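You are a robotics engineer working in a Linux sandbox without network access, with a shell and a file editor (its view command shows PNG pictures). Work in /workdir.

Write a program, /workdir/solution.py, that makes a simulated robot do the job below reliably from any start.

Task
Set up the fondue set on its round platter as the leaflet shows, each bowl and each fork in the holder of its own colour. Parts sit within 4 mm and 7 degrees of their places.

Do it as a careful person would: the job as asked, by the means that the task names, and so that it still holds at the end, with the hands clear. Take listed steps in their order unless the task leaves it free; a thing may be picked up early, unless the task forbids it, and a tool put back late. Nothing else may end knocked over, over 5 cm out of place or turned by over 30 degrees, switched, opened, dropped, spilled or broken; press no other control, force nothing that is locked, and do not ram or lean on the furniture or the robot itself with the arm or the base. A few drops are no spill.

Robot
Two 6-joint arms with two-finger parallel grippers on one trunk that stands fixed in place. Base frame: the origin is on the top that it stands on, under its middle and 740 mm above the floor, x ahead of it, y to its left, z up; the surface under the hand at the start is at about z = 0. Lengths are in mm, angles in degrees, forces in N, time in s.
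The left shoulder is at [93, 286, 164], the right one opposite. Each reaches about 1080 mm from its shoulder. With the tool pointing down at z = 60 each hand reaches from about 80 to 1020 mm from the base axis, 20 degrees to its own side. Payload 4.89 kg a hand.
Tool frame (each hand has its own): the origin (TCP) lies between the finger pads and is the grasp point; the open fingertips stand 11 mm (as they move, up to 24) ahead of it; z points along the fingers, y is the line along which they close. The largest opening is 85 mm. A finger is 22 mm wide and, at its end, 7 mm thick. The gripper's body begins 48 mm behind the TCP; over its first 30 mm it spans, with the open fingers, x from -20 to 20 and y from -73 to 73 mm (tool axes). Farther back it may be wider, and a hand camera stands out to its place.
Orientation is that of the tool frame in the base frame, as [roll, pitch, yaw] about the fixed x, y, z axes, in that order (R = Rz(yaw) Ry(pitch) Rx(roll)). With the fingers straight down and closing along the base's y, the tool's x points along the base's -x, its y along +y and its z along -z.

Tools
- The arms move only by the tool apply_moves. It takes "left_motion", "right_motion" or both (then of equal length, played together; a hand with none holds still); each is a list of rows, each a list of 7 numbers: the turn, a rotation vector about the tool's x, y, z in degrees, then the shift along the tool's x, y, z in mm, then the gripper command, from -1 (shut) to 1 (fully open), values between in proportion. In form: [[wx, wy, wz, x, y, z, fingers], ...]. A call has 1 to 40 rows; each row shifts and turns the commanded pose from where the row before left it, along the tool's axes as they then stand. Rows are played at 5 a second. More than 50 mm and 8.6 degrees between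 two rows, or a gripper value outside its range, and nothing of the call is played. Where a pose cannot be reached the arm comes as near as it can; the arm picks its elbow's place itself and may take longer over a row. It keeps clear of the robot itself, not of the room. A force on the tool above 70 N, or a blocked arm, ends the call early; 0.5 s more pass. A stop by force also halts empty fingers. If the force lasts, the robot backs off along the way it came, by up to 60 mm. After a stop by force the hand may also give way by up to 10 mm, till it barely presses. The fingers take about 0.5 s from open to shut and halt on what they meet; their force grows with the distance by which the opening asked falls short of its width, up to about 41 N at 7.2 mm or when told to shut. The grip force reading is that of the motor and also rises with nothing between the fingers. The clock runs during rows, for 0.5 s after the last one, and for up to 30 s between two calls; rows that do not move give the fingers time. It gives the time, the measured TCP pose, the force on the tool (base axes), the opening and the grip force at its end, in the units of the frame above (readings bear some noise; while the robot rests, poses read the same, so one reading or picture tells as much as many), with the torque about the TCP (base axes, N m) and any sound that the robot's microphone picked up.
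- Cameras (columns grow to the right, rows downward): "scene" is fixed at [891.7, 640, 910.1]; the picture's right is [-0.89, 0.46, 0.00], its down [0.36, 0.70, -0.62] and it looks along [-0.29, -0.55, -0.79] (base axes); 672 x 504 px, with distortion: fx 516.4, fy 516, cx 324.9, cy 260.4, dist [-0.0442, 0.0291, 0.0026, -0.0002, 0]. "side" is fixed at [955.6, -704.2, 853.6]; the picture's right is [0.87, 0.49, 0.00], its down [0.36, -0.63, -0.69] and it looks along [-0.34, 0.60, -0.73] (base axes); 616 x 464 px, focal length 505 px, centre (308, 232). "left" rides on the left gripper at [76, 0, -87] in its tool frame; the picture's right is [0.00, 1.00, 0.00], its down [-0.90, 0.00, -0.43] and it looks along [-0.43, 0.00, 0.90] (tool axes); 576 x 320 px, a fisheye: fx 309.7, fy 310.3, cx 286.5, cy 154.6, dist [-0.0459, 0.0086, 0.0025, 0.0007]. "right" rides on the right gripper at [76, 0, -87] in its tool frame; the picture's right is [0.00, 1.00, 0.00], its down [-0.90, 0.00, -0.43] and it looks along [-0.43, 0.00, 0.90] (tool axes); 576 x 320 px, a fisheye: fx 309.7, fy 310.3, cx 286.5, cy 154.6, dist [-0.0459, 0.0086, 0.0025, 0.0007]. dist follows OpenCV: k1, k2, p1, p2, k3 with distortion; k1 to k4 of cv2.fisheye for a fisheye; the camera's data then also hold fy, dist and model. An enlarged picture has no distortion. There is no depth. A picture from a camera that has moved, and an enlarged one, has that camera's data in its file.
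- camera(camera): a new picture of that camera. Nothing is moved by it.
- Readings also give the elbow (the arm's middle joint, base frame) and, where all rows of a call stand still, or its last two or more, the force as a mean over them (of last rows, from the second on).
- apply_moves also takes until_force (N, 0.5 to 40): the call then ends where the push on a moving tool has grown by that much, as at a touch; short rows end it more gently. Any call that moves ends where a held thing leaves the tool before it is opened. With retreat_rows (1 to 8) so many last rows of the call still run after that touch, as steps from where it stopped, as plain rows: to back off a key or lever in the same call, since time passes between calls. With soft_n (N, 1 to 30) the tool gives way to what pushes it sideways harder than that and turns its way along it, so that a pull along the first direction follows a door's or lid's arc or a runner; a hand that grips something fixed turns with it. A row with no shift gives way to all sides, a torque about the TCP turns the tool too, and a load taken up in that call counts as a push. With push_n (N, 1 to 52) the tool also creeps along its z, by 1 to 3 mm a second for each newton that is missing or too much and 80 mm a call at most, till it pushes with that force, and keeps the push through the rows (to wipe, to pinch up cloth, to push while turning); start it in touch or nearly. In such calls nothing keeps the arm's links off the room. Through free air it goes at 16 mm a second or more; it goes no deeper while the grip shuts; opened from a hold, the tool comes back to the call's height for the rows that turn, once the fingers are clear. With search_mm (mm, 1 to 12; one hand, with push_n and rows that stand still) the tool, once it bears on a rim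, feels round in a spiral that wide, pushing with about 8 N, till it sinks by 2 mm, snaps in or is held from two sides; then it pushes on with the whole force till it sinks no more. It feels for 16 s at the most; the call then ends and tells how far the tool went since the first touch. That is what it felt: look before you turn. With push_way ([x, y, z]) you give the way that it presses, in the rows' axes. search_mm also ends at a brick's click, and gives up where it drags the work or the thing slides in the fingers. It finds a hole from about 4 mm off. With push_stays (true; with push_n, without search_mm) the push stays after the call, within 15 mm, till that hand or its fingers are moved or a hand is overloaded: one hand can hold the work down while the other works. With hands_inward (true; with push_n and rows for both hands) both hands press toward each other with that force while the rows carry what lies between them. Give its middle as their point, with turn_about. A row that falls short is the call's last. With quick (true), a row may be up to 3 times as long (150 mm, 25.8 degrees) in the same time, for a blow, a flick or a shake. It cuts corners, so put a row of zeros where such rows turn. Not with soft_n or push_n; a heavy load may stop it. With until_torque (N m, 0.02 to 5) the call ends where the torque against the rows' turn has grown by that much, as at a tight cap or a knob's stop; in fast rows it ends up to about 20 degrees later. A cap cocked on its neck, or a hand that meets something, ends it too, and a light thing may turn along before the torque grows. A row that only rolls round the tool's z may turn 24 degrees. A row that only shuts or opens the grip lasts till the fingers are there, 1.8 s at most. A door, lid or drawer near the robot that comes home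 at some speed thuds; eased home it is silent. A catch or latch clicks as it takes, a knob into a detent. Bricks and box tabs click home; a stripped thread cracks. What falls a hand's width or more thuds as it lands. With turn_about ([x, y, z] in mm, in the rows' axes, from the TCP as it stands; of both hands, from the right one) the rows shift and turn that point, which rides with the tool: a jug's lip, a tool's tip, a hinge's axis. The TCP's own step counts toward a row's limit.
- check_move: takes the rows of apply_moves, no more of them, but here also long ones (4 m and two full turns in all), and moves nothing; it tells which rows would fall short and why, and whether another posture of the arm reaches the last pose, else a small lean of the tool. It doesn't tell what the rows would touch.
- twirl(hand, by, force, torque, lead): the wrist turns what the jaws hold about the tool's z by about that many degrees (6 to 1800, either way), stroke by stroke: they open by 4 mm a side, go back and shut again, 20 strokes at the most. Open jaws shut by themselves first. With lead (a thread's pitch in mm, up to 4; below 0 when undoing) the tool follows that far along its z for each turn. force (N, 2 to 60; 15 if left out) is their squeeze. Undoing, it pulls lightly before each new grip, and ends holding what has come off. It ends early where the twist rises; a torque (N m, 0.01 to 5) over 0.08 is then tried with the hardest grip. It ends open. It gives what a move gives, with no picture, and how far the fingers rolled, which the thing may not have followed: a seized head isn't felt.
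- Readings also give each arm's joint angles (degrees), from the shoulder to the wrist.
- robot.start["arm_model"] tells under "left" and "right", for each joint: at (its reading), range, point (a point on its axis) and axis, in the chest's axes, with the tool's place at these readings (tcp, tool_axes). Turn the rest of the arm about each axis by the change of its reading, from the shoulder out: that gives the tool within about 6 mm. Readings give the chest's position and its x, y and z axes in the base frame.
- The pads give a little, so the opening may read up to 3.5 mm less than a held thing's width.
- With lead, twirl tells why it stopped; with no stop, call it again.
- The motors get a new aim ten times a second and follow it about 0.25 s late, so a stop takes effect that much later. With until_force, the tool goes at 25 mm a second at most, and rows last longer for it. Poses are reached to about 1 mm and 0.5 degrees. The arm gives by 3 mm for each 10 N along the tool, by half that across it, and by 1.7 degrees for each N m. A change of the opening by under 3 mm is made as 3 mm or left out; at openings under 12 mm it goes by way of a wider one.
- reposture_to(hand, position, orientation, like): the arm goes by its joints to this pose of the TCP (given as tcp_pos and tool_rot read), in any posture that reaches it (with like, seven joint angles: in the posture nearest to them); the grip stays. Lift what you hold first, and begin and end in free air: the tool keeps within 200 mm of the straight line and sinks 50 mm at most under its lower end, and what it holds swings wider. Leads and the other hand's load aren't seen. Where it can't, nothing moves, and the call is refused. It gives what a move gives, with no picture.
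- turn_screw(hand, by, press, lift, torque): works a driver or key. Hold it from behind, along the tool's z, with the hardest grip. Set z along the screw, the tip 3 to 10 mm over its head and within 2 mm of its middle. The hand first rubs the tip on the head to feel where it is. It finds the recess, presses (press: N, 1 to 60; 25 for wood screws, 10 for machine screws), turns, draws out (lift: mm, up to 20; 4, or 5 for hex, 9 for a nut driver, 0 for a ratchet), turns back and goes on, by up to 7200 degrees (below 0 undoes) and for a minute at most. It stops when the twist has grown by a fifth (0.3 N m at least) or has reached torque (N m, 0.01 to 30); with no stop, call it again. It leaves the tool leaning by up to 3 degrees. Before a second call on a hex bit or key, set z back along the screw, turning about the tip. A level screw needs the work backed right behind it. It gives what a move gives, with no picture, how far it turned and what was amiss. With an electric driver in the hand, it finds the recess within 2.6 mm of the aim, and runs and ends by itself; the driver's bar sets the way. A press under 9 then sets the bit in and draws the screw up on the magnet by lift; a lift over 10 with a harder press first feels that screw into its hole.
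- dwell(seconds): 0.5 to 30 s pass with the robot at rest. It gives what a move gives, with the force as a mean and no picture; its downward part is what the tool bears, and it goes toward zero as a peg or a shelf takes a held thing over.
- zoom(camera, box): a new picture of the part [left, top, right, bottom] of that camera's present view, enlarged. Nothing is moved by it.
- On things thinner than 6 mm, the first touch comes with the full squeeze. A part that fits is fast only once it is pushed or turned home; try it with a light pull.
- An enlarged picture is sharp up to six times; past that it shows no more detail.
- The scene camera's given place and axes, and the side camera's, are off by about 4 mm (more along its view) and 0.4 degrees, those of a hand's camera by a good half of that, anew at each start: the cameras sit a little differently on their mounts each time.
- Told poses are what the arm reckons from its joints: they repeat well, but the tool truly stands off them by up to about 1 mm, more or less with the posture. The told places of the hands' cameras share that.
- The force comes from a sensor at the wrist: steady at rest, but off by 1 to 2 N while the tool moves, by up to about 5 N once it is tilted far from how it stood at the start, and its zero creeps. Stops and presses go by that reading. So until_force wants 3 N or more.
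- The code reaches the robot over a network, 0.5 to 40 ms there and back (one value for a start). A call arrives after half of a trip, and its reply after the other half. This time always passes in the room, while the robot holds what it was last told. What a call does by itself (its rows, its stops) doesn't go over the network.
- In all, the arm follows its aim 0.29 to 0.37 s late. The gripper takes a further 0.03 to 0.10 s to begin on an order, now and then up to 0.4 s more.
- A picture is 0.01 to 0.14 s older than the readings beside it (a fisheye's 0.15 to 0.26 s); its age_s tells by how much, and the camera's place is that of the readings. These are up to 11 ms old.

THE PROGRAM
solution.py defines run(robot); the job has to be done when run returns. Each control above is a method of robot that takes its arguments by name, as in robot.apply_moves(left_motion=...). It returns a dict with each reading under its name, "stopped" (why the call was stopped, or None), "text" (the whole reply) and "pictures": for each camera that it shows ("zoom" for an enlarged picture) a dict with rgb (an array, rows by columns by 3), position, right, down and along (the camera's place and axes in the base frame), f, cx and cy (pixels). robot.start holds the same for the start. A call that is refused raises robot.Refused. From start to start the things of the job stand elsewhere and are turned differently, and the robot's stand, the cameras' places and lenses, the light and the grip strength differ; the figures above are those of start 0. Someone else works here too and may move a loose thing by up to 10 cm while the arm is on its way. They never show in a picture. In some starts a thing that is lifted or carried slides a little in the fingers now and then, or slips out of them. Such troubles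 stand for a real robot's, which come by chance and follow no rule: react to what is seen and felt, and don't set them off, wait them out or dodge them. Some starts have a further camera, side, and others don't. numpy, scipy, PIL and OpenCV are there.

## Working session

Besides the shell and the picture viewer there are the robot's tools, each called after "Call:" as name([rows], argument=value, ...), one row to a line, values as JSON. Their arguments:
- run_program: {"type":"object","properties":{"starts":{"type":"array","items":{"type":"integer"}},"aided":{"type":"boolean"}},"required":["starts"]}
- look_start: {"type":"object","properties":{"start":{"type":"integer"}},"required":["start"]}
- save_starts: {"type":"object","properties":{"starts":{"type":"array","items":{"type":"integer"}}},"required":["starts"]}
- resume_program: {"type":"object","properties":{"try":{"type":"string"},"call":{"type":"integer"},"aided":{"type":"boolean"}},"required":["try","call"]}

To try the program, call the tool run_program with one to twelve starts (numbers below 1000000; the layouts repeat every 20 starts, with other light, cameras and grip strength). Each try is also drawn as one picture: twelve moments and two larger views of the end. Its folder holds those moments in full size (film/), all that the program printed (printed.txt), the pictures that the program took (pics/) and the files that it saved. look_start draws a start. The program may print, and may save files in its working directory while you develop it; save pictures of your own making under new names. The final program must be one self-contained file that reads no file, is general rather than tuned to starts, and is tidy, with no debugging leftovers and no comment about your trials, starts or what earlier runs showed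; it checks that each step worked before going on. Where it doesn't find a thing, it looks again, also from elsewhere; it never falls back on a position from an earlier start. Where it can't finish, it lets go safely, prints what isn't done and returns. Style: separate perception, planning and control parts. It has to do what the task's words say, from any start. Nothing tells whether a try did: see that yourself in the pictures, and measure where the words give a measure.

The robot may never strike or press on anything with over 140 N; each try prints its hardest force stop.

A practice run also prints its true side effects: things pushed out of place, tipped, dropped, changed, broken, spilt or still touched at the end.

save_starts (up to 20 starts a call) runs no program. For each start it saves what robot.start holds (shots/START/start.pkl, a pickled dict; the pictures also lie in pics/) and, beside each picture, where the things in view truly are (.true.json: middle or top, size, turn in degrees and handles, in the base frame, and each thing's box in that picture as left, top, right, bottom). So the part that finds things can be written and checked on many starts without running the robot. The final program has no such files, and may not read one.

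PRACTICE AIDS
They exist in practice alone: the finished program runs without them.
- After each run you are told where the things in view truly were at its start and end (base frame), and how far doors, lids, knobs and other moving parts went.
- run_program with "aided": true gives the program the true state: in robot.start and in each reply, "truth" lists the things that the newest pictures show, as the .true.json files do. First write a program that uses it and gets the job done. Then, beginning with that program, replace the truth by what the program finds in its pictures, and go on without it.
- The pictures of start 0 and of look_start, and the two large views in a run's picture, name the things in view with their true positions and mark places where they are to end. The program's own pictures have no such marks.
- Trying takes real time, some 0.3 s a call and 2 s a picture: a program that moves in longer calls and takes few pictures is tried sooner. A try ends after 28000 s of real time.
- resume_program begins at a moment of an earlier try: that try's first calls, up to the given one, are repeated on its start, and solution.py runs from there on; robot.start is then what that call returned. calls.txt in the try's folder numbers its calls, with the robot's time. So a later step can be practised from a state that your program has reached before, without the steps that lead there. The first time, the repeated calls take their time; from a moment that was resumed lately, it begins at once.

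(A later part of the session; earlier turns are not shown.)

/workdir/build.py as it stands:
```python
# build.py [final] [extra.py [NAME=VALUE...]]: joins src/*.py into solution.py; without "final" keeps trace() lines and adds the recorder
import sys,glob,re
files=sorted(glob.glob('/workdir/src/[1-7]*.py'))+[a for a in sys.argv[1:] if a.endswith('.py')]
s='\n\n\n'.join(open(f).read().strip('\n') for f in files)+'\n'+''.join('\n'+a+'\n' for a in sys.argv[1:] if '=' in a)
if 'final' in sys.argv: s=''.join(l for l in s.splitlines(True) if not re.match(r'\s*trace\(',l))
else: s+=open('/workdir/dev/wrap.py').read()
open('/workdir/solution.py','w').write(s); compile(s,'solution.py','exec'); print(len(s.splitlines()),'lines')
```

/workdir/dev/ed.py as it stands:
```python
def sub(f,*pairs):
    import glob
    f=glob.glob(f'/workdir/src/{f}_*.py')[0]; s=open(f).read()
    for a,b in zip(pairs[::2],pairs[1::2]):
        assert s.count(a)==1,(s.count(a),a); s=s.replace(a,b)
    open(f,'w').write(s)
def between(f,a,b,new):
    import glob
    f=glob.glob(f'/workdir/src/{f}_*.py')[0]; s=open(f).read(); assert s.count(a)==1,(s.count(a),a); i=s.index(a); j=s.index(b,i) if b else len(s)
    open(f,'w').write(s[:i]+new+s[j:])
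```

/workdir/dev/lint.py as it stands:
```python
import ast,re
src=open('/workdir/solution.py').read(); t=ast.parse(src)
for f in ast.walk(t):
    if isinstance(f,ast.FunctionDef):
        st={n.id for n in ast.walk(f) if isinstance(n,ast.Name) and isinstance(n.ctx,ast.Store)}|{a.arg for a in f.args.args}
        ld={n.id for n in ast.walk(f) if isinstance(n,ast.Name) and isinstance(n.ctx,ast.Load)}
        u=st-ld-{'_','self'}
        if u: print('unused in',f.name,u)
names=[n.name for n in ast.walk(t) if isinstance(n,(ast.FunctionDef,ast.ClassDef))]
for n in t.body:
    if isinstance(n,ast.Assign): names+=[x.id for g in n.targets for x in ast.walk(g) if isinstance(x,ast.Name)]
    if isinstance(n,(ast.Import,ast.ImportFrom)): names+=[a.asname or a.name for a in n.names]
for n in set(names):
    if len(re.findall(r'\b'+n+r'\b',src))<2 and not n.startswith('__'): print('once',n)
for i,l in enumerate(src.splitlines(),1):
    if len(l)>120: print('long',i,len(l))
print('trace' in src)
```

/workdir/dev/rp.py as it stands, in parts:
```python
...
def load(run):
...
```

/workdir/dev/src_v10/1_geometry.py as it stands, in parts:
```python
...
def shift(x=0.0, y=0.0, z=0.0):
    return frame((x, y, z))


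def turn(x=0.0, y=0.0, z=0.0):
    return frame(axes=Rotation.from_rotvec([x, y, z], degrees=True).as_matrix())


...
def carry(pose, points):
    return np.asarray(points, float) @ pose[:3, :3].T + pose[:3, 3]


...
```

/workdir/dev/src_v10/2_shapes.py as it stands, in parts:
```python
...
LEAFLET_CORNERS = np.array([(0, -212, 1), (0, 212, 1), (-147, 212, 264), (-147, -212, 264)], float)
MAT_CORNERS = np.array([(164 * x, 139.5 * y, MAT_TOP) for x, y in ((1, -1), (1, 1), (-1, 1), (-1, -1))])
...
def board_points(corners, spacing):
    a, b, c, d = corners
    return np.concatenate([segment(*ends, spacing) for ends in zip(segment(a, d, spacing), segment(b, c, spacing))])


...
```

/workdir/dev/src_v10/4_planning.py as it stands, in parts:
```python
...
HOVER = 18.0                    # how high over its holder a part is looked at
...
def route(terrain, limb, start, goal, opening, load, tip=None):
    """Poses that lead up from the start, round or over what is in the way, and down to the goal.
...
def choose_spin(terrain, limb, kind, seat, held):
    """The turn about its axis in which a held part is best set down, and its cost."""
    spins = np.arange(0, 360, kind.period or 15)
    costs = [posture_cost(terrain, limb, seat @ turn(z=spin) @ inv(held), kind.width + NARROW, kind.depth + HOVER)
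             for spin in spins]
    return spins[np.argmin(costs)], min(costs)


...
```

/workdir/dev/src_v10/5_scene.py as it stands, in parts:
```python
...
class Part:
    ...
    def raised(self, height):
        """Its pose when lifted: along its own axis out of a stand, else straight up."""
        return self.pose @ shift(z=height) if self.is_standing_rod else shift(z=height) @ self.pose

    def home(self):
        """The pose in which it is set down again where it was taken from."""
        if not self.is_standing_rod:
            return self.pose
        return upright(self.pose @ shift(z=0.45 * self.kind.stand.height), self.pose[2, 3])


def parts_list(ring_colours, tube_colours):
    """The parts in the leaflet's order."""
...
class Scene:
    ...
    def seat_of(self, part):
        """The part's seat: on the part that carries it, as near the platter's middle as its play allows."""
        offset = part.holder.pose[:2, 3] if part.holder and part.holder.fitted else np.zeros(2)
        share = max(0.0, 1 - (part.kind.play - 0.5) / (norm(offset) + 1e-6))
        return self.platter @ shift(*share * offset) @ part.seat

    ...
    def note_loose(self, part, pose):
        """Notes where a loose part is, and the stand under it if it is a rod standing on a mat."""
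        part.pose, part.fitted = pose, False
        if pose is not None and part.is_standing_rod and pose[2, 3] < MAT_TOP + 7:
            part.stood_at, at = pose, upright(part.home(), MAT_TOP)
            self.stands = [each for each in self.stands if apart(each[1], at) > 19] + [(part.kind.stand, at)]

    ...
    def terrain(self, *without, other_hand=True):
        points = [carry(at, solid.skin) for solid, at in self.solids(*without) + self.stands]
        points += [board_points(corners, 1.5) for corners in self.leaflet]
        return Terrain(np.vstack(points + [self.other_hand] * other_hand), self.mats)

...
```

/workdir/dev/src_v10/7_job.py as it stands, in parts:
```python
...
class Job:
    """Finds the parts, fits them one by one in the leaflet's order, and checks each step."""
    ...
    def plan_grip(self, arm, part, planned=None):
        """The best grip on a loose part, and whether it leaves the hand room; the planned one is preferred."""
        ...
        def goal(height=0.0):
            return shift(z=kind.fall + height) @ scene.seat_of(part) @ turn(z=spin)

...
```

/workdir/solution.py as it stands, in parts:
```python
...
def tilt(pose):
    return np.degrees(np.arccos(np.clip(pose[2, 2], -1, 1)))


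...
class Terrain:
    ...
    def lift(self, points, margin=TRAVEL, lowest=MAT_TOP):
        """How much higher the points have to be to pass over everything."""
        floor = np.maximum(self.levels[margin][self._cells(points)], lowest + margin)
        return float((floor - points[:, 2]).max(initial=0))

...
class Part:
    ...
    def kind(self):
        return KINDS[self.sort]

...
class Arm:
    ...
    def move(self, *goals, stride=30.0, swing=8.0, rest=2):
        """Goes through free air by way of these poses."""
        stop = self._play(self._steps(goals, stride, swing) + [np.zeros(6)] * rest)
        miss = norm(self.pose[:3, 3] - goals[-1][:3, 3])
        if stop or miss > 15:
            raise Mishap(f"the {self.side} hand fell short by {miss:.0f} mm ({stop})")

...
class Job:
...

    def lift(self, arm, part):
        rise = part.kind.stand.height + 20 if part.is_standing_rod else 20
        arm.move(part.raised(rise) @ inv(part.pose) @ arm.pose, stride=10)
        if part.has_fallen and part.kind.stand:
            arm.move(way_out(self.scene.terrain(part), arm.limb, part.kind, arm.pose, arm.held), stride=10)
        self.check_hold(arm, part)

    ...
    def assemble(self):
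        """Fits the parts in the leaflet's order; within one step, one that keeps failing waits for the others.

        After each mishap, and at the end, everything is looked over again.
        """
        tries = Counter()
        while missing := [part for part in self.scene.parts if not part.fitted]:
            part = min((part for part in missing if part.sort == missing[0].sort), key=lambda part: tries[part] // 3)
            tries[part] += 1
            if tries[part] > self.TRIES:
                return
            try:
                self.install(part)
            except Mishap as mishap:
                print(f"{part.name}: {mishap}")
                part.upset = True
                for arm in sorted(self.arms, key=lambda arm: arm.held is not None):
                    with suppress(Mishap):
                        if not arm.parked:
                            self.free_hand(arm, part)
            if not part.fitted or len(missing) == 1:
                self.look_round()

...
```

```bash
cd /workdir; cmp solution.py dev/final_v10.py && echo same; ls runs/060_start608 runs/060_start608/film; head -5 runs/060_start608/calls.txt; grep -n -i "stop\|left the" runs/060_start608/calls.txt | head; sed -n 440,480p runs/060_start608/calls.txt | cut -c1-140
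```

```text
same
runs/060_start608:
calls.txt
film
film.png
pics
printed.txt
solution.py

runs/060_start608/film:
00_0s.png
01_58s.png
02_149s.png
03_220s.png
04_360s.png
05_568s.png
06_869s.png
07_1207s.png
08_1488s.png
09_1753s.png
10_2201s.png
11_2735s.png
1 0.9 s apply_moves
2 3.8 s apply_moves
3 4.6 s apply_moves
4 6.2 s apply_moves
5 6.2 s zoom
440 866.0 s apply_moves
441 868.8 s apply_moves
442 868.9 s zoom
443 870.7 s apply_moves
444 873.2 s apply_moves
445 874.5 s apply_moves
446 875.9 s apply_moves
447 877.9 s apply_moves
448 878.8 s apply_moves
449 881.0 s apply_moves
450 881.0 s zoom
451 883.1 s apply_moves
452 883.1 s zoom
453 886.0 s apply_moves
454 886.0 s zoom
455 888.0 s apply_moves
456 888.1 s zoom
457 890.1 s apply_moves
458 890.2 s zoom
459 893.2 s apply_moves
460 893.2 s zoom
461 894.1 s apply_moves
462 895.9 s apply_moves
463 896.8 s apply_moves
464 898.2 s apply_moves
465 898.2 s zoom
466 900.3 s apply_moves
467 900.3 s zoom
468 903.2 s apply_moves
469 903.2 s zoom
470 905.3 s apply_moves
471 905.3 s zoom
472 907.4 s apply_moves
473 907.4 s zoom
474 910.2 s apply_moves
475 910.3 s zoom
476 941.1 s apply_moves
477 943.0 s apply_moves
478 943.8 s apply_moves
479 945.8 s apply_moves
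480 945.9 s zoom
```

View /workdir/runs/060_start608/film.png

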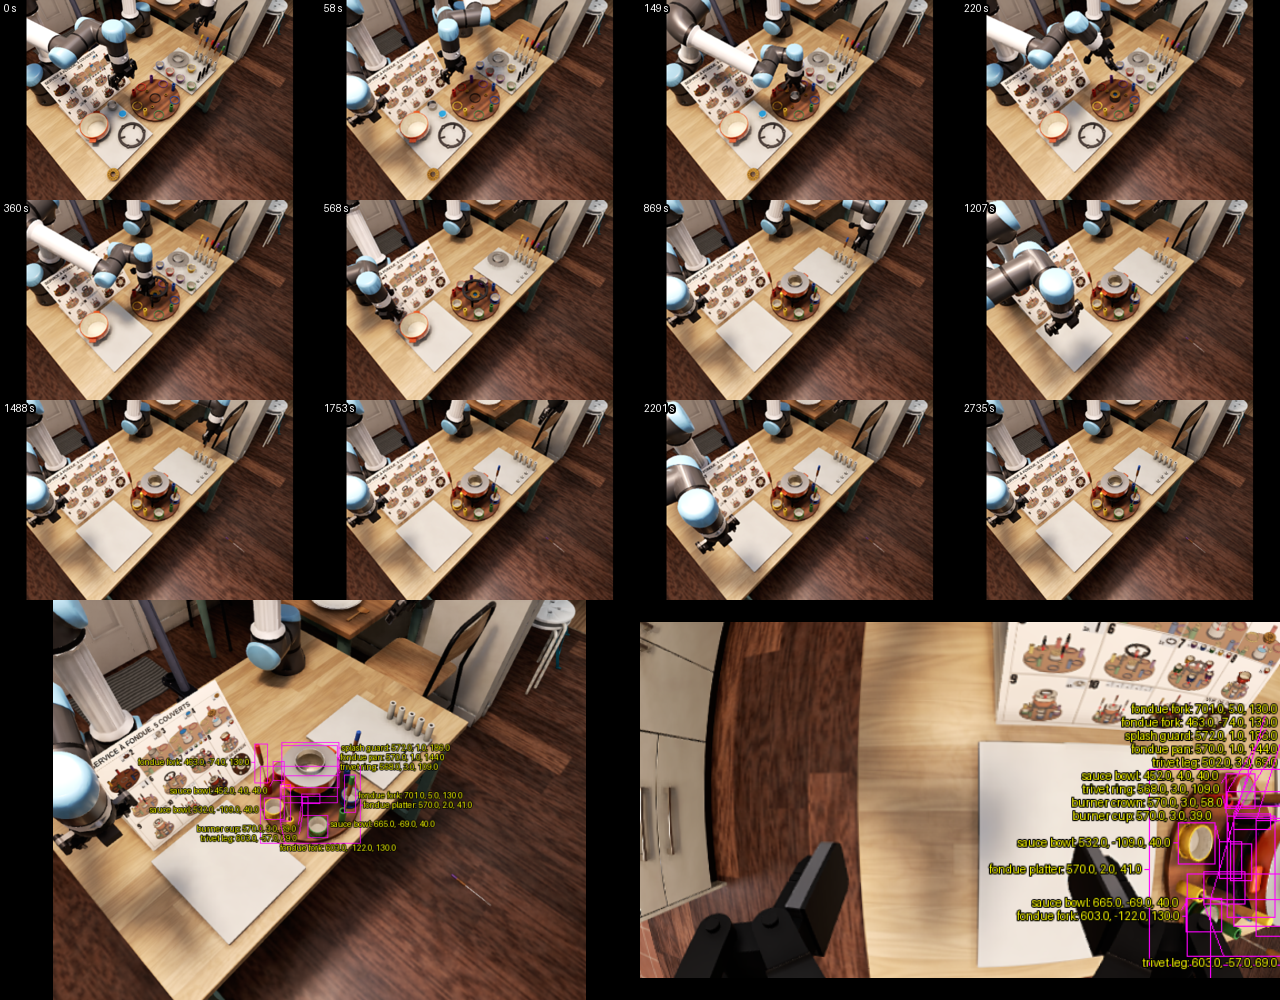

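```bash
cd /workdir; python3 dev/pics.py 060_start608 list 430 452 2>&1 | tail -12; sed -n 428,446p runs/060_start608/calls.txt | tr '\n' ';'; echo; sed -n '/^def route/,/^def /p' src/4_planning.py | tail -22; sed -n '/def hull/,/^$/p' src/2_shapes.py; cat dev/loopsim.py | head -24
```

```text
432:567,441,302 437:424,-9,385 438:424,-9,385 452:411,-17,377
428 844.6 s apply_moves;429 846.9 s apply_moves;430 848.5 s apply_moves;431 849.9 s apply_moves;432 852.0 s apply_moves;433 853.8 s apply_moves;434 853.9 s zoom;435 853.9 s zoom;436 860.9 s apply_moves;437 860.9 s zoom;438 863.8 s apply_moves;439 863.8 s zoom;440 866.0 s apply_moves;441 868.8 s apply_moves;442 868.9 s zoom;443 870.7 s apply_moves;444 873.2 s apply_moves;445 874.5 s apply_moves;446 875.9 s apply_moves;
    def profile(corners):
        line = [start] + [pose for a, b in zip(corners, corners[1:]) for pose in limb.way(a, b, 20, 7)]
        poses, lifts = zip(*map(passing, line))
        need = np.pad([pose[2, 3] for pose in poses] + np.array(lifts), 1, "edge")
        need = np.max([need[:-2], need[1:-1], need[2:]], axis=0)
        poses = [shift(z=z - pose[2, 3]) @ pose for z, pose in zip(need, poses)]
        short = max(0.0, min(limb.spare(start), limb.spare(goal), 16) - 1 - min(map(limb.spare, poses)))
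        outward = sum(max(0.0, pose[0, 3] - 640) for pose in poses)
        return 20 * len(poses) + 3 * need.max() + 0.2 * outward + 200 * short, short, poses

    ways = [profile([start, goal])]
    if ways[0][1] or max(pose[2, 3] for pose in ways[0][2]) > max(start[2, 3], goal[2, 3]) + 90:
        line = limb.way(start, goal, 20, 7)
        along = np.arctan2(*(goal - start)[1::-1, 3])
        for share, aside in product((0.3, 0.55, 0.8), (-200, -130, -70, 70, 130, 200)):
            via = shift(-aside * np.sin(along), aside * np.cos(along)) @ line[int(share * len(line))]
            ways.append(profile([start, via, goal]))
    poses = min(ways, key=lambda way: way[0])[2]
    return [poses[0], *poses, poses[-1], goal]


def viewpoints(terrain, limb, pose, kind, hover, opening):
    def hull(self):
        """Points spread thinly over its surface."""
        return np.vstack([carry(at, solid.skin[::7]) for solid, at in self.model])

# loopsim.py SORT N SEED: follows the recovery plans for rods lying at random places
exec(open('/workdir/dev/rp.py').read())
sort,N=sys.argv[1],int(sys.argv[2]); rng=np.random.default_rng(int(sys.argv[3])); trace=lambda *a:None
box=eval(sys.argv[4]) if len(sys.argv)>4 else (220,730,-520,560)
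class R: start=pickle.load(open('/workdir/shots/0/start.pkl','rb'))
job=Job(R); sc=job.scene; sc.platter=shift(530,5)
sc.parts=parts_list(['red','yellow','green','blue','purple'],['green','blue','purple','red','yellow'])
sc.parts[-5:]=sorted(sc.parts[-5:],key=lambda p:sc.seat_of(p)[1,3])
sc.leaflet=[carry(shift(354.6,-196.2)@turn(z=1.6),LEAFLET_CORNERS)]
sc.mats=[carry(shift(550,y),MAT_CORNERS) for y in (320,-310)]
for a in job.arms: a.limb.obstacle=board_points(sc.leaflet[0],15)
X=dict(yellow=542.5,green=694.6,purple=657,blue=581,red=619.6)
done=14 if sort=='fork' else 3
for p in sc.parts[:done]: p.pose,p.fitted=p.seat,True
for p in sc.parts[14:]: sc.note_loose(p,shift(X[p.colour],442,11.6)@turn(y=5))
if sort=='leg':
    for p,at in zip(sc.parts[3:14],[(680,292,13),(680,338,13),(680,384,13),(633,-255,12),(507,214,12),(597,340,12),(680,214,12),(593,214,12),(420,214,12),(475,-365,12),(465,355,12)]): sc.note_loose(p,shift(*at))
part=sc.parts[done]; k=part.kind; ter=sc.terrain(part); mid=k.waists[0]
def floor(p): return 22 if sc.is_on_platter(p[:2]) else 12 if ter.floor[ter._cells(p[None])][0]>5 else 0
res=Counter(); n=0; funnel = np.vstack([revolve(r, 0.6 * r, 12) for r in range(20,120,20)]); print([(*map(int,p[:3,3]),int(ter.lift(carry(p,funnel),8,0))) for p in open_places(ter,job.arms[0].limb,k,sc.mats)])
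while n<N:
    c=np.array([rng.uniform(*box[:2]),rng.uniform(*box[2:]),0]); h=rng.uniform(0,360)
    T=shift(*c[:2],floor(c)+k.radius)@turn(z=h)@turn(y=90)@shift(z=-mid); p=carry(T,k.hull)
    if (ter.levels[1][ter._cells(p)]-1.6>p[:,2]).any() or len({floor(q) for q in p[p[:,0].argsort()[::len(p)//12]] if True})>1 and floor(c)<12 and (ter.floor[ter._cells(p)]>p[:,2]+4).mean()>0.3: continue
```

```bash
cd /workdir; cat > /tmp/r.py <<'E'
exec(open('/workdir/dev/rp.py').read())
import time
trace=lambda *a:None
class R: start=pickle.load(open('/workdir/shots/0/start.pkl','rb'))
for PX,X in ((530,dict(yellow=542.5,green=694.6,purple=657,blue=581,red=619.6)),(570,dict(yellow=542.5,green=694.6,purple=657,blue=581,red=619.6))):
  job=Job(R); sc=job.scene; sc.platter=shift(PX,5)
  sc.parts=parts_list(['red','yellow','green','blue','purple'],['green','blue','purple','red','yellow'])
  sc.parts[-5:]=sorted(sc.parts[-5:],key=lambda p:sc.seat_of(p)[1,3])
  sc.leaflet=[carry(shift(354.6,-196.2)@turn(z=1.6),LEAFLET_CORNERS)]
  sc.mats=[carry(shift(550,y),MAT_CORNERS) for y in (320,-310)]
  for a in job.arms: a.limb.obstacle=board_points(sc.leaflet[0],15)
  for p in sc.parts[:14]: p.pose,p.fitted=p.seat,True
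  for p in sc.parts[14:]: sc.note_loose(p,shift(X[p.colour],442,11.6)@turn(y=5))
  arm=job.arms[0]
  for p in sc.parts[14:]:
    k=p.kind; grip,_=job.plan_grip(arm,p); held=inv(grip); line=[p.colour,'tool',np.round((p.pose@grip)[:3,2],2),np.round((p.pose@grip)[:3,1],2)]
    for pose in (p.raised(90),shift(z=90)@p.home()):
        t=time.time()
        spin,_=choose_spin(sc.terrain(p),arm.limb,k,sc.seat_of(p),held); goal=shift(z=k.depth+HOVER)@sc.seat_of(p)@turn(z=spin)
        way=route(sc.terrain(p),arm.limb,pose@grip,goal@grip,13,carry(held,k.hull),partial(tipped,sc.platter,held))
        feet=np.array([(w@held)[:3,3] for w in way]); line+=['|',np.round(pose[:3,3]),'n',len(way),'first',np.round(feet[[1,2,3,4,5],2]),'max',round(feet[:,2].max()),'%.1fs'%(time.time()-t)]
    print(*line); p.pose,p.fitted=p.seat,True
E
python3 build.py >/dev/null; python3 /tmp/r.py
```

```text
yellow tool [-0.09  0.   -1.  ] [0. 1. 0.] | [550. 442. 101.] n 37 first [102. 101. 103. 105. 103.] max 107 0.6s | [545. 442. 102.] n 37 first [102. 102. 103. 105. 103.] max 107 0.5s
red tool [-0.09  0.   -1.  ] [0. 1. 0.] | [627. 442. 101.] n 35 first [102. 101. 103. 105. 103.] max 106 0.5s | [622. 442. 102.] n 34 first [102. 102. 104. 105. 103.] max 106 0.4s
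green tool [-0.09  0.   -1.  ] [0. 1. 0.] | [702. 442. 101.] n 27 first [102. 101. 103. 105. 103.] max 106 0.2s | [697. 442. 102.] n 26 first [102. 102. 104. 105. 103.] max 106 0.2s
purple tool [-0.09  0.   -1.  ] [0. 1. 0.] | [665. 442. 101.] n 27 first [102. 101. 103. 105. 103.] max 106 0.2s | [660. 442. 102.] n 26 first [102. 102. 104. 105. 103.] max 106 0.2s
blue tool [-0.09  0.   -1.  ] [0. 1. 0.] | [589. 442. 101.] n 20 first [102. 101. 103. 105. 103.] max 106 0.2s | [584. 442. 102.] n 20 first [102. 102. 103. 105. 103.] max 106 0.2s
yellow tool [-0.09  0.   -1.  ] [0. 1. 0.] | [550. 442. 101.] n 37 first [102. 101. 103. 105. 103.] max 108 0.7s | [545. 442. 102.] n 38 first [102. 102. 103. 104. 103.] max 107 0.6s
red tool [-0.09  0.   -1.  ] [0. 1. 0.] | [627. 442. 101.] n 33 first [102. 101. 103. 105. 103.] max 106 0.6s | [622. 442. 102.] n 34 first [102. 102. 103. 104. 103.] max 107 0.5s
green tool [-0.09  0.   -1.  ] [0. 1. 0.] | [702. 442. 101.] n 26 first [102. 101. 103. 105. 103.] max 106 0.2s | [697. 442. 102.] n 26 first [102. 102. 104. 105. 103.] max 106 0.2s
purple tool [-0.09  0.   -1.  ] [0. 1. 0.] | [665. 442. 101.] n 26 first [102. 101. 103. 105. 103.] max 106 0.2s | [660. 442. 102.] n 25 first [102. 102. 103. 105. 103.] max 106 0.2s
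blue tool [-0.09  0.   -1.  ] [0. 1. 0.] | [589. 442. 101.] n 20 first [102. 101. 103. 105. 103.] max 106 0.2s | [584. 442. 102.] n 20 first [102. 102. 103. 104. 103.] max 106 0.2s
```

```bash
cd /workdir; python3 - <<'E'
exec(open('/workdir/dev/ed.py').read())
sub(7,"""    def lift(self, arm, part):
        rise = part.kind.stand.height + 20 if part.is_standing_rod else 20
        arm.move(part.raised(rise) @ inv(part.pose) @ arm.pose, stride=10)
""","""    def lift(self, arm, part):
        \"\"\"Raises the part; a rod that leans in its stand is brought upright over it.\"\"\"
        rise = part.kind.stand.height + 20 if part.is_standing_rod else 20
        raised = shift(z=rise) @ part.home() if tilt(part.pose) < 8 else part.raised(rise)
        arm.move(raised @ inv(part.pose) @ arm.pose, stride=10)
""","""            tries[part] += 1
""","""            tries[part] += 3 if part.pose is None else 1
""")
E
rm -rf dev/src_v11; cp -r src dev/src_v11; python3 build.py final && python3 dev/lint.py; cp solution.py dev/final_v11.py; diff dev/final_v10.py dev/final_v11.py; df -h /workdir | tail -1
```

```text
2106 lines
False
1860a1861
>         """Raises the part; a rod that leans in its stand is brought upright over it."""
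1862c1863,1864
<         arm.move(part.raised(rise) @ inv(part.pose) @ arm.pose, stride=10)
---
>         raised = shift(z=rise) @ part.home() if tilt(part.pose) < 8 else part.raised(rise)
>         arm.move(raised @ inv(part.pose) @ arm.pose, stride=10)
2075c2077
<             tries[part] += 1
---
>             tries[part] += 3 if part.pose is None else 1
/dev/vda        252G  7.0G   75G   9% /
```

Call:
run_program(starts=[608,611,613,615,617,619])

```text
start 608: the program ran to its end; ended at 1864 s after 911 calls; force stops 0; side effects: none; picture: runs/061_start608/film.png
truly, at the start (base frame, mm): fondue platter middle [570.0, 2.0, 41.0], turned 89.0 degrees; burner cup middle [423.0, -208.0, 29.0], turned 90.0 degrees; fuel gel tin middle [510.0, -205.0, 23.0], turned 90.0 degrees; burner crown middle [718.0, -459.0, 16.0], turned 120.0 degrees; trivet leg middle [680.0, 292.0, 59.0], turned 90.0 degrees; trivet leg middle [680.0, 338.0, 59.0], turned 90.0 degrees; trivet leg middle [680.0, 384.0, 59.0], turned 90.0 degrees; trivet ring middle [633.0, -255.0, 17.0], turned 90.0 degrees; fondue pan middle [475.0, -365.0, 48.0], turned 135.0 degrees; splash guard middle [465.0, 355.0, 25.0], turned 90.0 degrees; sauce bowl middle [507.0, 214.0, 30.0], turned 90.0 degrees; fondue fork middle [629.0, 442.0, 119.0], turned 90.0 degrees; sauce bowl middle [592.0, 334.0, 30.0], turned -161.0 degrees; fondue fork middle [553.0, 442.0, 119.0], turned 90.0 degrees; sauce bowl middle [680.0, 214.0, 30.0], turned 90.0 degrees; fondue fork middle [705.0, 442.0, 119.0], turned 90.0 degrees
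truly, at the end (base frame, mm): fondue platter middle [570.0, 2.0, 41.0], turned 89.0 degrees; burner cup middle [570.0, 3.0, 39.0], turned 104.0 degrees; fuel gel tin middle [571.0, 3.0, 37.0], turned 31.0 degrees; burner crown middle [570.0, 3.0, 58.0], turned -121.0 degrees; trivet leg middle [502.0, 3.0, 69.0], turned 107.0 degrees; trivet leg middle [603.0, -57.0, 69.0], turned -17.0 degrees; trivet leg middle [605.0, 61.0, 69.0], turned -76.0 degrees; trivet ring middle [568.0, 3.0, 109.0], turned 89.0 degrees; fondue pan middle [570.0, 4.0, 144.0], turned -91.0 degrees; splash guard middle [571.0, 4.0, 186.0], turned 57.0 degrees; sauce bowl middle [452.0, 5.0, 40.0], turned 104.0 degrees; fondue fork middle [459.0, -70.0, 129.0], turned 37.0 degrees; sauce bowl middle [532.0, -109.0, 40.0], turned 105.0 degrees; fondue fork middle [599.0, -122.0, 129.0], turned 48.0 degrees; sauce bowl middle [664.0, -69.0, 40.0], turned 69.0 degrees; fondue fork middle [700.0, 5.0, 130.0], turned 59.0 degrees
red bowl: it is not where it was seen
blue fork: the left hand fell short by 201 mm (stopped in row 10 (left hand): the held thing left the tool; the commanded pose is now the measured one)
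blue fork: it is not where it was seen
blue fork: it is wedged in
blue fork: it is wedged in
blue fork: it is wedged in
blue fork: it is wedged in
blue fork: it is wedged in
blue fork: it is wedged in
blue fork: it is wedged in
Not done: blue fork

start 611: the program ran to its end; ended at 996 s after 492 calls; force stops 0; side effects: none; picture: runs/061_start611/film.png
truly, at the start (base frame, mm): fondue platter middle [530.0, 5.0, 41.0], turned 90.0 degrees; burner cup middle [423.0, -208.0, 29.0], turned 90.0 degrees; fuel gel tin middle [510.0, -205.0, 23.0], turned 90.0 degrees; burner crown middle [727.0, -457.0, 15.0], turned -89.0 degrees; trivet leg middle [680.0, 292.0, 59.0], turned 90.0 degrees; trivet leg middle [680.0, 338.0, 59.0], turned 90.0 degrees; trivet leg middle [680.0, 384.0, 59.0], turned 90.0 degrees; trivet ring middle [633.0, -255.0, 17.0], turned 90.0 degrees; fondue pan middle [535.0, -448.0, 48.0], turned 82.0 degrees; splash guard middle [465.0, 355.0, 25.0], turned 90.0 degrees; sauce bowl middle [507.0, 214.0, 30.0], turned 90.0 degrees; fondue fork middle [629.0, 442.0, 119.0], turned 90.0 degrees; sauce bowl middle [612.0, 354.0, 30.0], turned 58.0 degrees; fondue fork middle [553.0, 442.0, 119.0], turned 90.0 degrees; sauce bowl middle [680.0, 214.0, 30.0], turned 90.0 degrees; fondue fork middle [705.0, 442.0, 119.0], turned 90.0 degrees
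truly, at the end (base frame, mm): fondue platter middle [530.0, 5.0, 41.0], turned 90.0 degrees; burner cup middle [531.0, 5.0, 39.0], turned 123.0 degrees; fuel gel tin middle [530.0, 6.0, 37.0], turned 109.0 degrees; burner crown middle [531.0, 6.0, 58.0], turned 24.0 degrees; trivet leg middle [462.0, 5.0, 69.0], turned 105.0 degrees; trivet leg middle [564.0, -54.0, 69.0], turned -15.0 degrees; trivet leg middle [564.0, 64.0, 69.0], turned -98.0 degrees; trivet ring middle [528.0, 5.0, 109.0], turned 90.0 degrees; fondue pan middle [530.0, 5.0, 144.0], turned 95.0 degrees; splash guard middle [530.0, 5.0, 186.0], turned 60.0 degrees; sauce bowl middle [412.0, 5.0, 40.0], turned -60.0 degrees; fondue fork middle [421.0, -73.0, 129.0], turned 37.0 degrees; sauce bowl middle [494.0, -107.0, 40.0], turned -20.0 degrees; fondue fork middle [565.0, -120.0, 130.0], turned 57.0 degrees; sauce bowl middle [625.0, -65.0, 40.0], turned 70.0 degrees; fondue fork middle [660.0, 10.0, 130.0], turned 60.0 degrees
The fondue set is complete.

start 613: the program ran to its end; ended at 1120 s after 582 calls; force stops 0; side effects: none; picture: runs/061_start613/film.png
truly, at the start (base frame, mm): fondue platter middle [530.0, 5.0, 41.0], turned 90.0 degrees; burner cup middle [423.0, -208.0, 29.0], turned 90.0 degrees; fuel gel tin middle [510.0, -205.0, 23.0], turned 90.0 degrees; burner crown middle [669.0, -465.0, 15.0], turned -24.0 degrees; trivet leg middle [680.0, 292.0, 59.0], turned 90.0 degrees; trivet leg middle [680.0, 338.0, 59.0], turned 90.0 degrees; trivet leg middle [680.0, 384.0, 59.0], turned 90.0 degrees; trivet ring middle [633.0, -255.0, 17.0], turned 90.0 degrees; fondue pan middle [475.0, -365.0, 48.0], turned 135.0 degrees; splash guard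 middle [465.0, 355.0, 25.0], turned 90.0 degrees; sauce bowl middle [507.0, 214.0, 30.0], turned 90.0 degrees; fondue fork middle [629.0, 442.0, 119.0], turned 90.0 degrees; sauce bowl middle [597.0, 340.0, 30.0], turned -127.0 degrees; fondue fork middle [553.0, 442.0, 119.0], turned 90.0 degrees; sauce bowl middle [680.0, 214.0, 30.0], turned 90.0 degrees; fondue fork middle [705.0, 442.0, 119.0], turned 90.0 degrees
truly, at the end (base frame, mm): fondue platter middle [530.0, 5.0, 41.0], turned 90.0 degrees; burner cup middle [531.0, 5.0, 39.0], turned 119.0 degrees; fuel gel tin middle [532.0, 5.0, 37.0], turned 109.0 degrees; burner crown middle [531.0, 5.0, 58.0], turned 112.0 degrees; trivet leg middle [462.0, 5.0, 69.0], turned 105.0 degrees; trivet leg middle [564.0, -54.0, 69.0], turned -16.0 degrees; trivet leg middle [564.0, 64.0, 69.0], turned -75.0 degrees; trivet ring middle [528.0, 5.0, 109.0], turned 90.0 degrees; fondue pan middle [529.0, 6.0, 144.0], turned -90.0 degrees; splash guard middle [530.0, 7.0, 186.0], turned 60.0 degrees; sauce bowl middle [412.0, 5.0, 40.0], turned -60.0 degrees; fondue fork middle [423.0, -73.0, 130.0], turned 36.0 degrees; sauce bowl middle [494.0, -107.0, 40.0], turned 140.0 degrees; fondue fork middle [565.0, -120.0, 130.0], turned 48.0 degrees; sauce bowl middle [626.0, -64.0, 40.0], turned 70.0 degrees; fondue fork middle [661.0, 10.0, 130.0], turned 60.0 degrees
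blue bowl: it is no longer between the fingers
The fondue set is complete.

start 615: the program ran to its end; ended at 1021 s after 519 calls; force stops 0; side effects: none; picture: runs/061_start615/film.png
truly, at the start (base frame, mm): fondue platter middle [578.0, 7.0, 41.0], turned 92.0 degrees; burner cup middle [413.0, -200.0, 29.0], turned -175.0 degrees; fuel gel tin middle [510.0, -205.0, 23.0], turned 90.0 degrees; burner crown middle [697.0, -389.0, 20.0], turned 113.0 degrees; trivet leg middle [680.0, 292.0, 59.0], turned 90.0 degrees; trivet leg middle [680.0, 338.0, 59.0], turned 90.0 degrees; trivet leg middle [680.0, 384.0, 59.0], turned 90.0 degrees; trivet ring middle [633.0, -255.0, 17.0], turned 90.0 degrees; fondue pan middle [475.0, -365.0, 48.0], turned 135.0 degrees; splash guard middle [492.0, 336.0, 25.0], turned -90.0 degrees; sauce bowl middle [507.0, 214.0, 30.0], turned 90.0 degrees; fondue fork middle [629.0, 442.0, 119.0], turned 90.0 degrees; sauce bowl middle [616.0, 385.0, 30.0], turned 1.0 degrees; fondue fork middle [553.0, 442.0, 119.0], turned 90.0 degrees; sauce bowl middle [680.0, 214.0, 30.0], turned 90.0 degrees; fondue fork middle [705.0, 442.0, 119.0], turned 90.0 degrees
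truly, at the end (base frame, mm): fondue platter middle [578.0, 7.0, 41.0], turned 92.0 degrees; burner cup middle [577.0, 8.0, 39.0], turned -172.0 degrees; fuel gel tin middle [578.0, 9.0, 37.0], turned 115.0 degrees; burner crown middle [577.0, 8.0, 58.0], turned 156.0 degrees; trivet leg middle [510.0, 5.0, 69.0], turned 107.0 degrees; trivet leg middle [614.0, -51.0, 69.0], turned -13.0 degrees; trivet leg middle [610.0, 67.0, 69.0], turned -88.0 degrees; trivet ring middle [576.0, 7.0, 109.0], turned 91.0 degrees; fondue pan middle [578.0, 7.0, 144.0], turned -89.0 degrees; splash guard middle [578.0, 6.0, 186.0], turned -119.0 degrees; sauce bowl middle [460.0, 4.0, 40.0], turned 151.0 degrees; fondue fork middle [473.0, -74.0, 130.0], turned 38.0 degrees; sauce bowl middle [545.0, -106.0, 40.0], turned 15.0 degrees; fondue fork middle [614.0, -118.0, 129.0], turned 51.0 degrees; sauce bowl middle [676.0, -60.0, 40.0], turned 72.0 degrees; fondue fork middle [707.0, 16.0, 130.0], turned 62.0 degrees
The fondue set is complete.

start 617: the program ran to its end; ended at 1011 s after 502 calls; force stops 0; side effects: none; picture: runs/061_start617/film.png
truly, at the start (base frame, mm): fondue platter middle [538.0, 0.0, 41.0], turned 92.0 degrees; burner cup middle [423.0, -208.0, 29.0], turned 90.0 degrees; fuel gel tin middle [510.0, -205.0, 23.0], turned 90.0 degrees; burner crown middle [728.0, -397.0, 16.0], turned -45.0 degrees; trivet leg middle [680.0, 292.0, 59.0], turned 90.0 degrees; trivet leg middle [680.0, 338.0, 59.0], turned 90.0 degrees; trivet leg middle [680.0, 384.0, 59.0], turned 90.0 degrees; trivet ring middle [633.0, -255.0, 17.0], turned 90.0 degrees; fondue pan middle [475.0, -365.0, 48.0], turned 135.0 degrees; splash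 guard middle [465.0, 355.0, 25.0], turned 90.0 degrees; sauce bowl middle [507.0, 214.0, 30.0], turned 90.0 degrees; fondue fork middle [629.0, 442.0, 119.0], turned 90.0 degrees; sauce bowl middle [626.0, 385.0, 30.0], turned -93.0 degrees; fondue fork middle [553.0, 442.0, 119.0], turned 90.0 degrees; sauce bowl middle [680.0, 214.0, 30.0], turned 90.0 degrees; fondue fork middle [705.0, 442.0, 119.0], turned 90.0 degrees
truly, at the end (base frame, mm): fondue platter middle [538.0, 0.0, 41.0], turned 92.0 degrees; burner cup middle [537.0, 0.0, 39.0], turned 107.0 degrees; fuel gel tin middle [536.0, -1.0, 37.0], turned 35.0 degrees; burner crown middle [537.0, 0.0, 58.0], turned 32.0 degrees; trivet leg middle [470.0, -1.0, 69.0], turned 107.0 degrees; trivet leg middle [574.0, -57.0, 69.0], turned -14.0 degrees; trivet leg middle [571.0, 60.0, 69.0], turned -88.0 degrees; trivet ring middle [536.0, 0.0, 109.0], turned 92.0 degrees; fondue pan middle [538.0, 0.0, 144.0], turned -88.0 degrees; splash guard middle [538.0, 0.0, 186.0], turned 60.0 degrees; sauce bowl middle [421.0, -2.0, 40.0], turned 92.0 degrees; fondue fork middle [432.0, -81.0, 129.0], turned 38.0 degrees; sauce bowl middle [506.0, -113.0, 40.0], turned -79.0 degrees; fondue fork middle [572.0, -120.0, 129.0], turned 57.0 degrees; sauce bowl middle [636.0, -66.0, 40.0], turned 72.0 degrees; fondue fork middle [668.0, 10.0, 130.0], turned 62.0 degrees
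The fondue set is complete.

start 619: the program ran to its end; ended at 982 s after 507 calls; force stops 0; side effects: none; picture: runs/061_start619/film.png
truly, at the start (base frame, mm): fondue platter middle [542.0, 8.0, 41.0], turned 88.0 degrees; burner cup middle [423.0, -208.0, 29.0], turned 90.0 degrees; fuel gel tin middle [510.0, -205.0, 23.0], turned 90.0 degrees; burner crown middle [727.0, -386.0, 16.0], turned -135.0 degrees; trivet leg middle [680.0, 292.0, 59.0], turned 90.0 degrees; trivet leg middle [680.0, 338.0, 59.0], turned 90.0 degrees; trivet leg middle [680.0, 384.0, 59.0], turned 90.0 degrees; trivet ring middle [633.0, -255.0, 17.0], turned 90.0 degrees; fondue pan middle [475.0, -365.0, 48.0], turned 135.0 degrees; splash guard middle [465.0, 355.0, 25.0], turned 90.0 degrees; sauce bowl middle [507.0, 214.0, 30.0], turned 90.0 degrees; fondue fork middle [629.0, 442.0, 119.0], turned 90.0 degrees; sauce bowl middle [597.0, 305.0, 30.0], turned 90.0 degrees; fondue fork middle [553.0, 442.0, 119.0], turned 90.0 degrees; sauce bowl middle [680.0, 214.0, 30.0], turned 90.0 degrees; fondue fork middle [705.0, 442.0, 119.0], turned 90.0 degrees
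truly, at the end (base frame, mm): fondue platter middle [542.0, 8.0, 41.0], turned 88.0 degrees; burner cup middle [542.0, 7.0, 39.0], turned 118.0 degrees; fuel gel tin middle [541.0, 8.0, 37.0], turned 107.0 degrees; burner crown middle [542.0, 7.0, 58.0], turned -95.0 degrees; trivet leg middle [474.0, 10.0, 69.0], turned 103.0 degrees; trivet leg middle [574.0, -53.0, 69.0], turned -17.0 degrees; trivet leg middle [578.0, 65.0, 69.0], turned -77.0 degrees; trivet ring middle [540.0, 8.0, 109.0], turned 88.0 degrees; fondue pan middle [543.0, 8.0, 144.0], turned -91.0 degrees; splash guard middle [542.0, 9.0, 186.0], turned 58.0 degrees; sauce bowl middle [424.0, 12.0, 40.0], turned -63.0 degrees; fondue fork middle [430.0, -67.0, 129.0], turned 34.0 degrees; sauce bowl middle [502.0, -103.0, 40.0], turned 26.0 degrees; fondue fork middle [573.0, -118.0, 130.0], turned 46.0 degrees; sauce bowl middle [636.0, -65.0, 40.0], turned 68.0 degrees; fondue fork middle [672.0, 8.0, 130.0], turned 58.0 degrees
The fondue set is complete.
```

```bash
cd /workdir; python3 dev/pics.py 061_start608 list 500 640 2>&1 | tail -3 | cut -c1-1500; sed -n '/^def choose_shove/,/^def /p' src/4_planning.py; sed -n '/^def loose_grips/,/^def cross_cost/p' src/4_planning.py
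```

```text
508:639,50,375 509:639,50,375 511:585,361,396 513:602,441,355 516:607,440,301 520:407,123,383 521:407,123,383 535:416,133,376 536:416,133,376 538:510,361,401 540:524,439,360 543:531,441,301 553:505,362,470 555:384,365,470 557:384,103,469 559:504,104,470 561:615,103,469 563:614,363,470 568:503,-364,471 570:384,-364,470 572:383,-104,470 574:504,-104,471 576:613,-105,471 578:612,-364,470 583:245,450,399 585:269,377,358 591:519,411,470 593:400,408,469 595:399,148,469 597:520,149,470 599:629,149,469 601:629,408,470 606:519,-408,470 608:398,-409,470 610:398,-149,471 612:518,-149,470 614:628,-149,471 616:629,-409,471 621:241,457,248 623:287,346,208 625:217,431,228 627:232,331,190 629:254,459,248 631:298,350,207 633:219,432,229 635:231,332,190
def choose_shove(terrain, limb, kind, pose):
    """The shut hand's poses before and after it pushes a lying rod by one end, to where it can be gripped."""
    options = []
    for rod, aside, length in product(kind.poses_alike(pose), (-35, -15, 0, 15, 35), (26, 40, 60)):
        bearing = np.degrees(np.arctan2(*-rod[1::-1, 2]))
        way = polar(length, bearing + aside)[:3, 3]
        moved = shift(*polar(length - 8, bearing + aside / 2)[:2, 3]) @ pose
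        hull = carry(shift(z=3) @ moved, kind.hull)
        room = cross_cost(terrain, limb, kind, moved) + terrain.crowding(hull)
        outcome = 0.2 * min(room, 2 * TOUCHING) + 10 * max(0.0, hull[:, 0].max() - 720)
        for yaw, bite, offset in product(range(0, 360, 90), (3, -0.6), (-7, 0, 7)):
            tips = shift(*carry(rod, (0, 0, kind.height + (10 if yaw % 180 else 13)))) @ turn(z=bearing)
            start = tips @ shift(0, offset, finger_reach(0) - bite) @ turn(z=yaw) @ DOWN
            cost = max(posture_cost(terrain, limb, shift(*share * way) @ start, 0, 80) for share in (0, 0.5, 1))
            if cost < TOUCHING:
                cost += outcome - 10 * bite + abs(offset - aside / 5) - abs(aside)
                options.append((cost, len(options), start, shift(*way) @ start))
    return min(options)[2:] if options else None


def meeting_pose(terrain, giver, taker, held, load):
def loose_grips(kind, pose):
    """Grips at any lean across a fallen part, the fingertips above what it lies on; dearer if they right it less."""
    reach, floor, deepest = finger_reach(kind.width), carry(pose, kind.hull)[:, 2].min(), min(8, kind.radius - 2)
    options = []
    for spot, lean, waist in product(kind.spots, range(-180, 180, 10), kind.waists):
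        aim = turn(z=spot) @ shift(z=waist) @ DOWN @ turn(y=lean)
        if is_workable(pose @ aim) and (ways := restings(kind, inv(aim))):
            lean_of = tilt(pose @ aim @ DOWN)
            bites = [(aim @ shift(aside, 0, bite - reach), ways[0][0] + (lean_of / 12) ** 2 + 2 * abs(aside) - bite)
                     for aside, bite in ((0, deepest), (0, 4), (-6, 4), (6, 4), (-9, 3), (9, 3))]
            options += [bite for bite in bites if carry(pose @ bite[0], fingertips(kind))[:, 2].min() > floor + 1][:1]
    return options


def squeezed(held, grip):
    """Where a part comes to lie in the tool frame when the pads close on it and square it up."""
    roll = np.degrees(np.arcsin(held[1, 2]))
    axis = np.cross(held[:3, 2], (0, 1, 0))
    squared = nudged(held, [0, 0, 0, *(-roll * axis / norm(axis))], np.zeros(3))[0]
    return shift(y=-(squared @ grip)[1, 3]) @ squared


def posture_cost(terrain, limb, tool, opening, rise):
    strain = max(limb.strain(tool), limb.strain(shift(z=rise) @ tool))
    if np.isinf(strain):
        return strain
    points = limb.points(tool, opening)
    body = points[carry(inv(tool), points)[:, 2] < -45]
    return strain + terrain.crowding(points) + TOUCHING * (body[:, 2].min() < MAT_TOP + 3)


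def choose_spin(terrain, limb, kind, seat, held):
    """The turn about its axis in which a held part is best set down, and its cost."""
    spins = np.arange(0, 360, kind.period or 15)
    costs = [posture_cost(terrain, limb, seat @ turn(z=spin) @ inv(held), kind.width + NARROW, kind.depth + HOVER)
             for spin in spins]
    return spins[np.argmin(costs)], min(costs)


def open_places(terrain, limb, kind, mats):
    """The few places within easy reach that have most room round them: well inside a mat, or else beside it."""
    funnel = np.vstack([revolve(r, 0.6 * r, 12) for r in range(20, 120 if kind.stand else 200, 20)])
    points = []
    for mat in mats:
        first, second = mat[np.argsort(np.abs(mat[:, 1]))[2:]]
        points += [*board_points((2 * mat + mat.mean(0)) / 3, 20),
                   *segment(first, second, 10) + (0, 65 * np.sign(first[1]), -MAT_TOP)]
    near = [shift(*point) for point in points if 300 < norm(point[:2] - limb.base) < 560]
    near.sort(key=lambda flat: terrain.lift(carry(flat, funnel), 8, 0) - flat[2, 3])
    return near[:18:3]


def cross_cost(terrain, limb, kind, pose):
```

View /workdir/runs/061_start608/film.png

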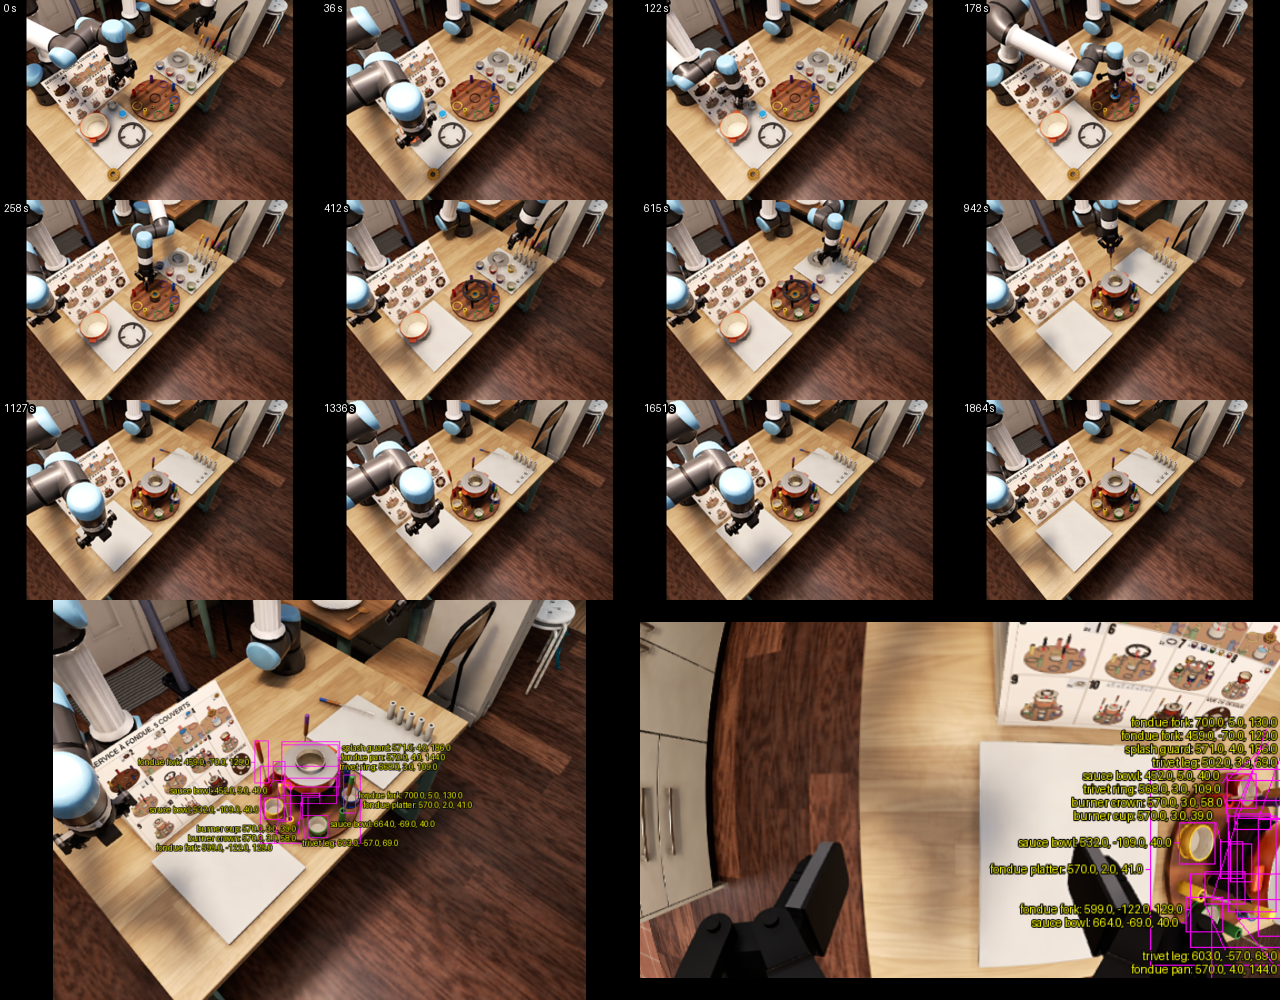

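```bash
cd /workdir; cat dev/pics.py; cat dev/tp.py; python3 dev/pics.py 061_start608 list 636 700 | cut -c1-900; python3 dev/pics.py 061_start608 583,585,593,621,623,625,627,629,631,633,635,591 4 380
```

```text
# pics.py RUN a b [cols] [size]: lists / draws the zoom pictures of a final (unrecorded) run, by picture number
import sys,json; exec(open('/workdir/dev/rp.py').read())
run=sys.argv[1]; fs=sorted(glob.glob(f'/workdir/runs/{run}/pics/*_zoom.png'),key=lambda f:int(f.split('/')[-1].split('_')[0]))
num=lambda f:int(f.split('/')[-1].split('_')[0])
if sys.argv[2]=='list':
    print(' '.join('%d:%s'%(num(f),','.join('%d'%x for x in json.load(open(f[:-3]+'json'))['position'])) for f in fs if int(sys.argv[3])<=num(f)<=int(sys.argv[4])))
else:
    ks=[int(k) for k in sys.argv[2].split(',')]; ims=[]
    for f in fs:
        if num(f) in ks: im=cv2.imread(f)[...,::-1].copy(); cv2.putText(im,str(num(f)),(3,22),0,.8,(255,255,0),2); ims.append(im)
    sheet(ims,int(sys.argv[3]),int(sys.argv[4]))
# tp.py RUN n...: tool poses of a final run's pictures
import sys,json; exec(open('/workdir/dev/rp.py').read())
s=pickle.load(open('/workdir/shots/0/start.pkl','rb'))
tool0=frame(s['left_tcp_pos'],Rotation.from_euler('xyz',s['left_tool_rot'],degrees=True).as_matrix()); M=inv(tool0)@camera_pose(s['pictures']['left'])
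for n in sys.argv[2:]:
    j=json.load(open(f'/workdir/runs/{sys.argv[1]}/pics/{n}_zoom.json')); T=camera_pose(j)@inv(M)
    print(n,pt(T@DOWN),'z axis',T[:3,2],'y axis',T[:3,1],'tips',carry(T,(0,0,24.4)))
641:491,457,469 643:369,459,471 645:370,199,470 647:489,199,470 649:599,199,469 651:599,458,470 657:489,-460,471 659:367,-459,469 661:369,-199,472 663:488,-200,469 665:598,-199,471 667:598,-459,471 671:254,461,248 673:299,350,208 675:219,432,229 677:232,332,189 680:253,458,247 682:298,350,208 684:219,433,229 686:231,331,189 692:505,365,470 694:384,362,470 696:385,104,470 698:505,104,471 700:615,103,470
```

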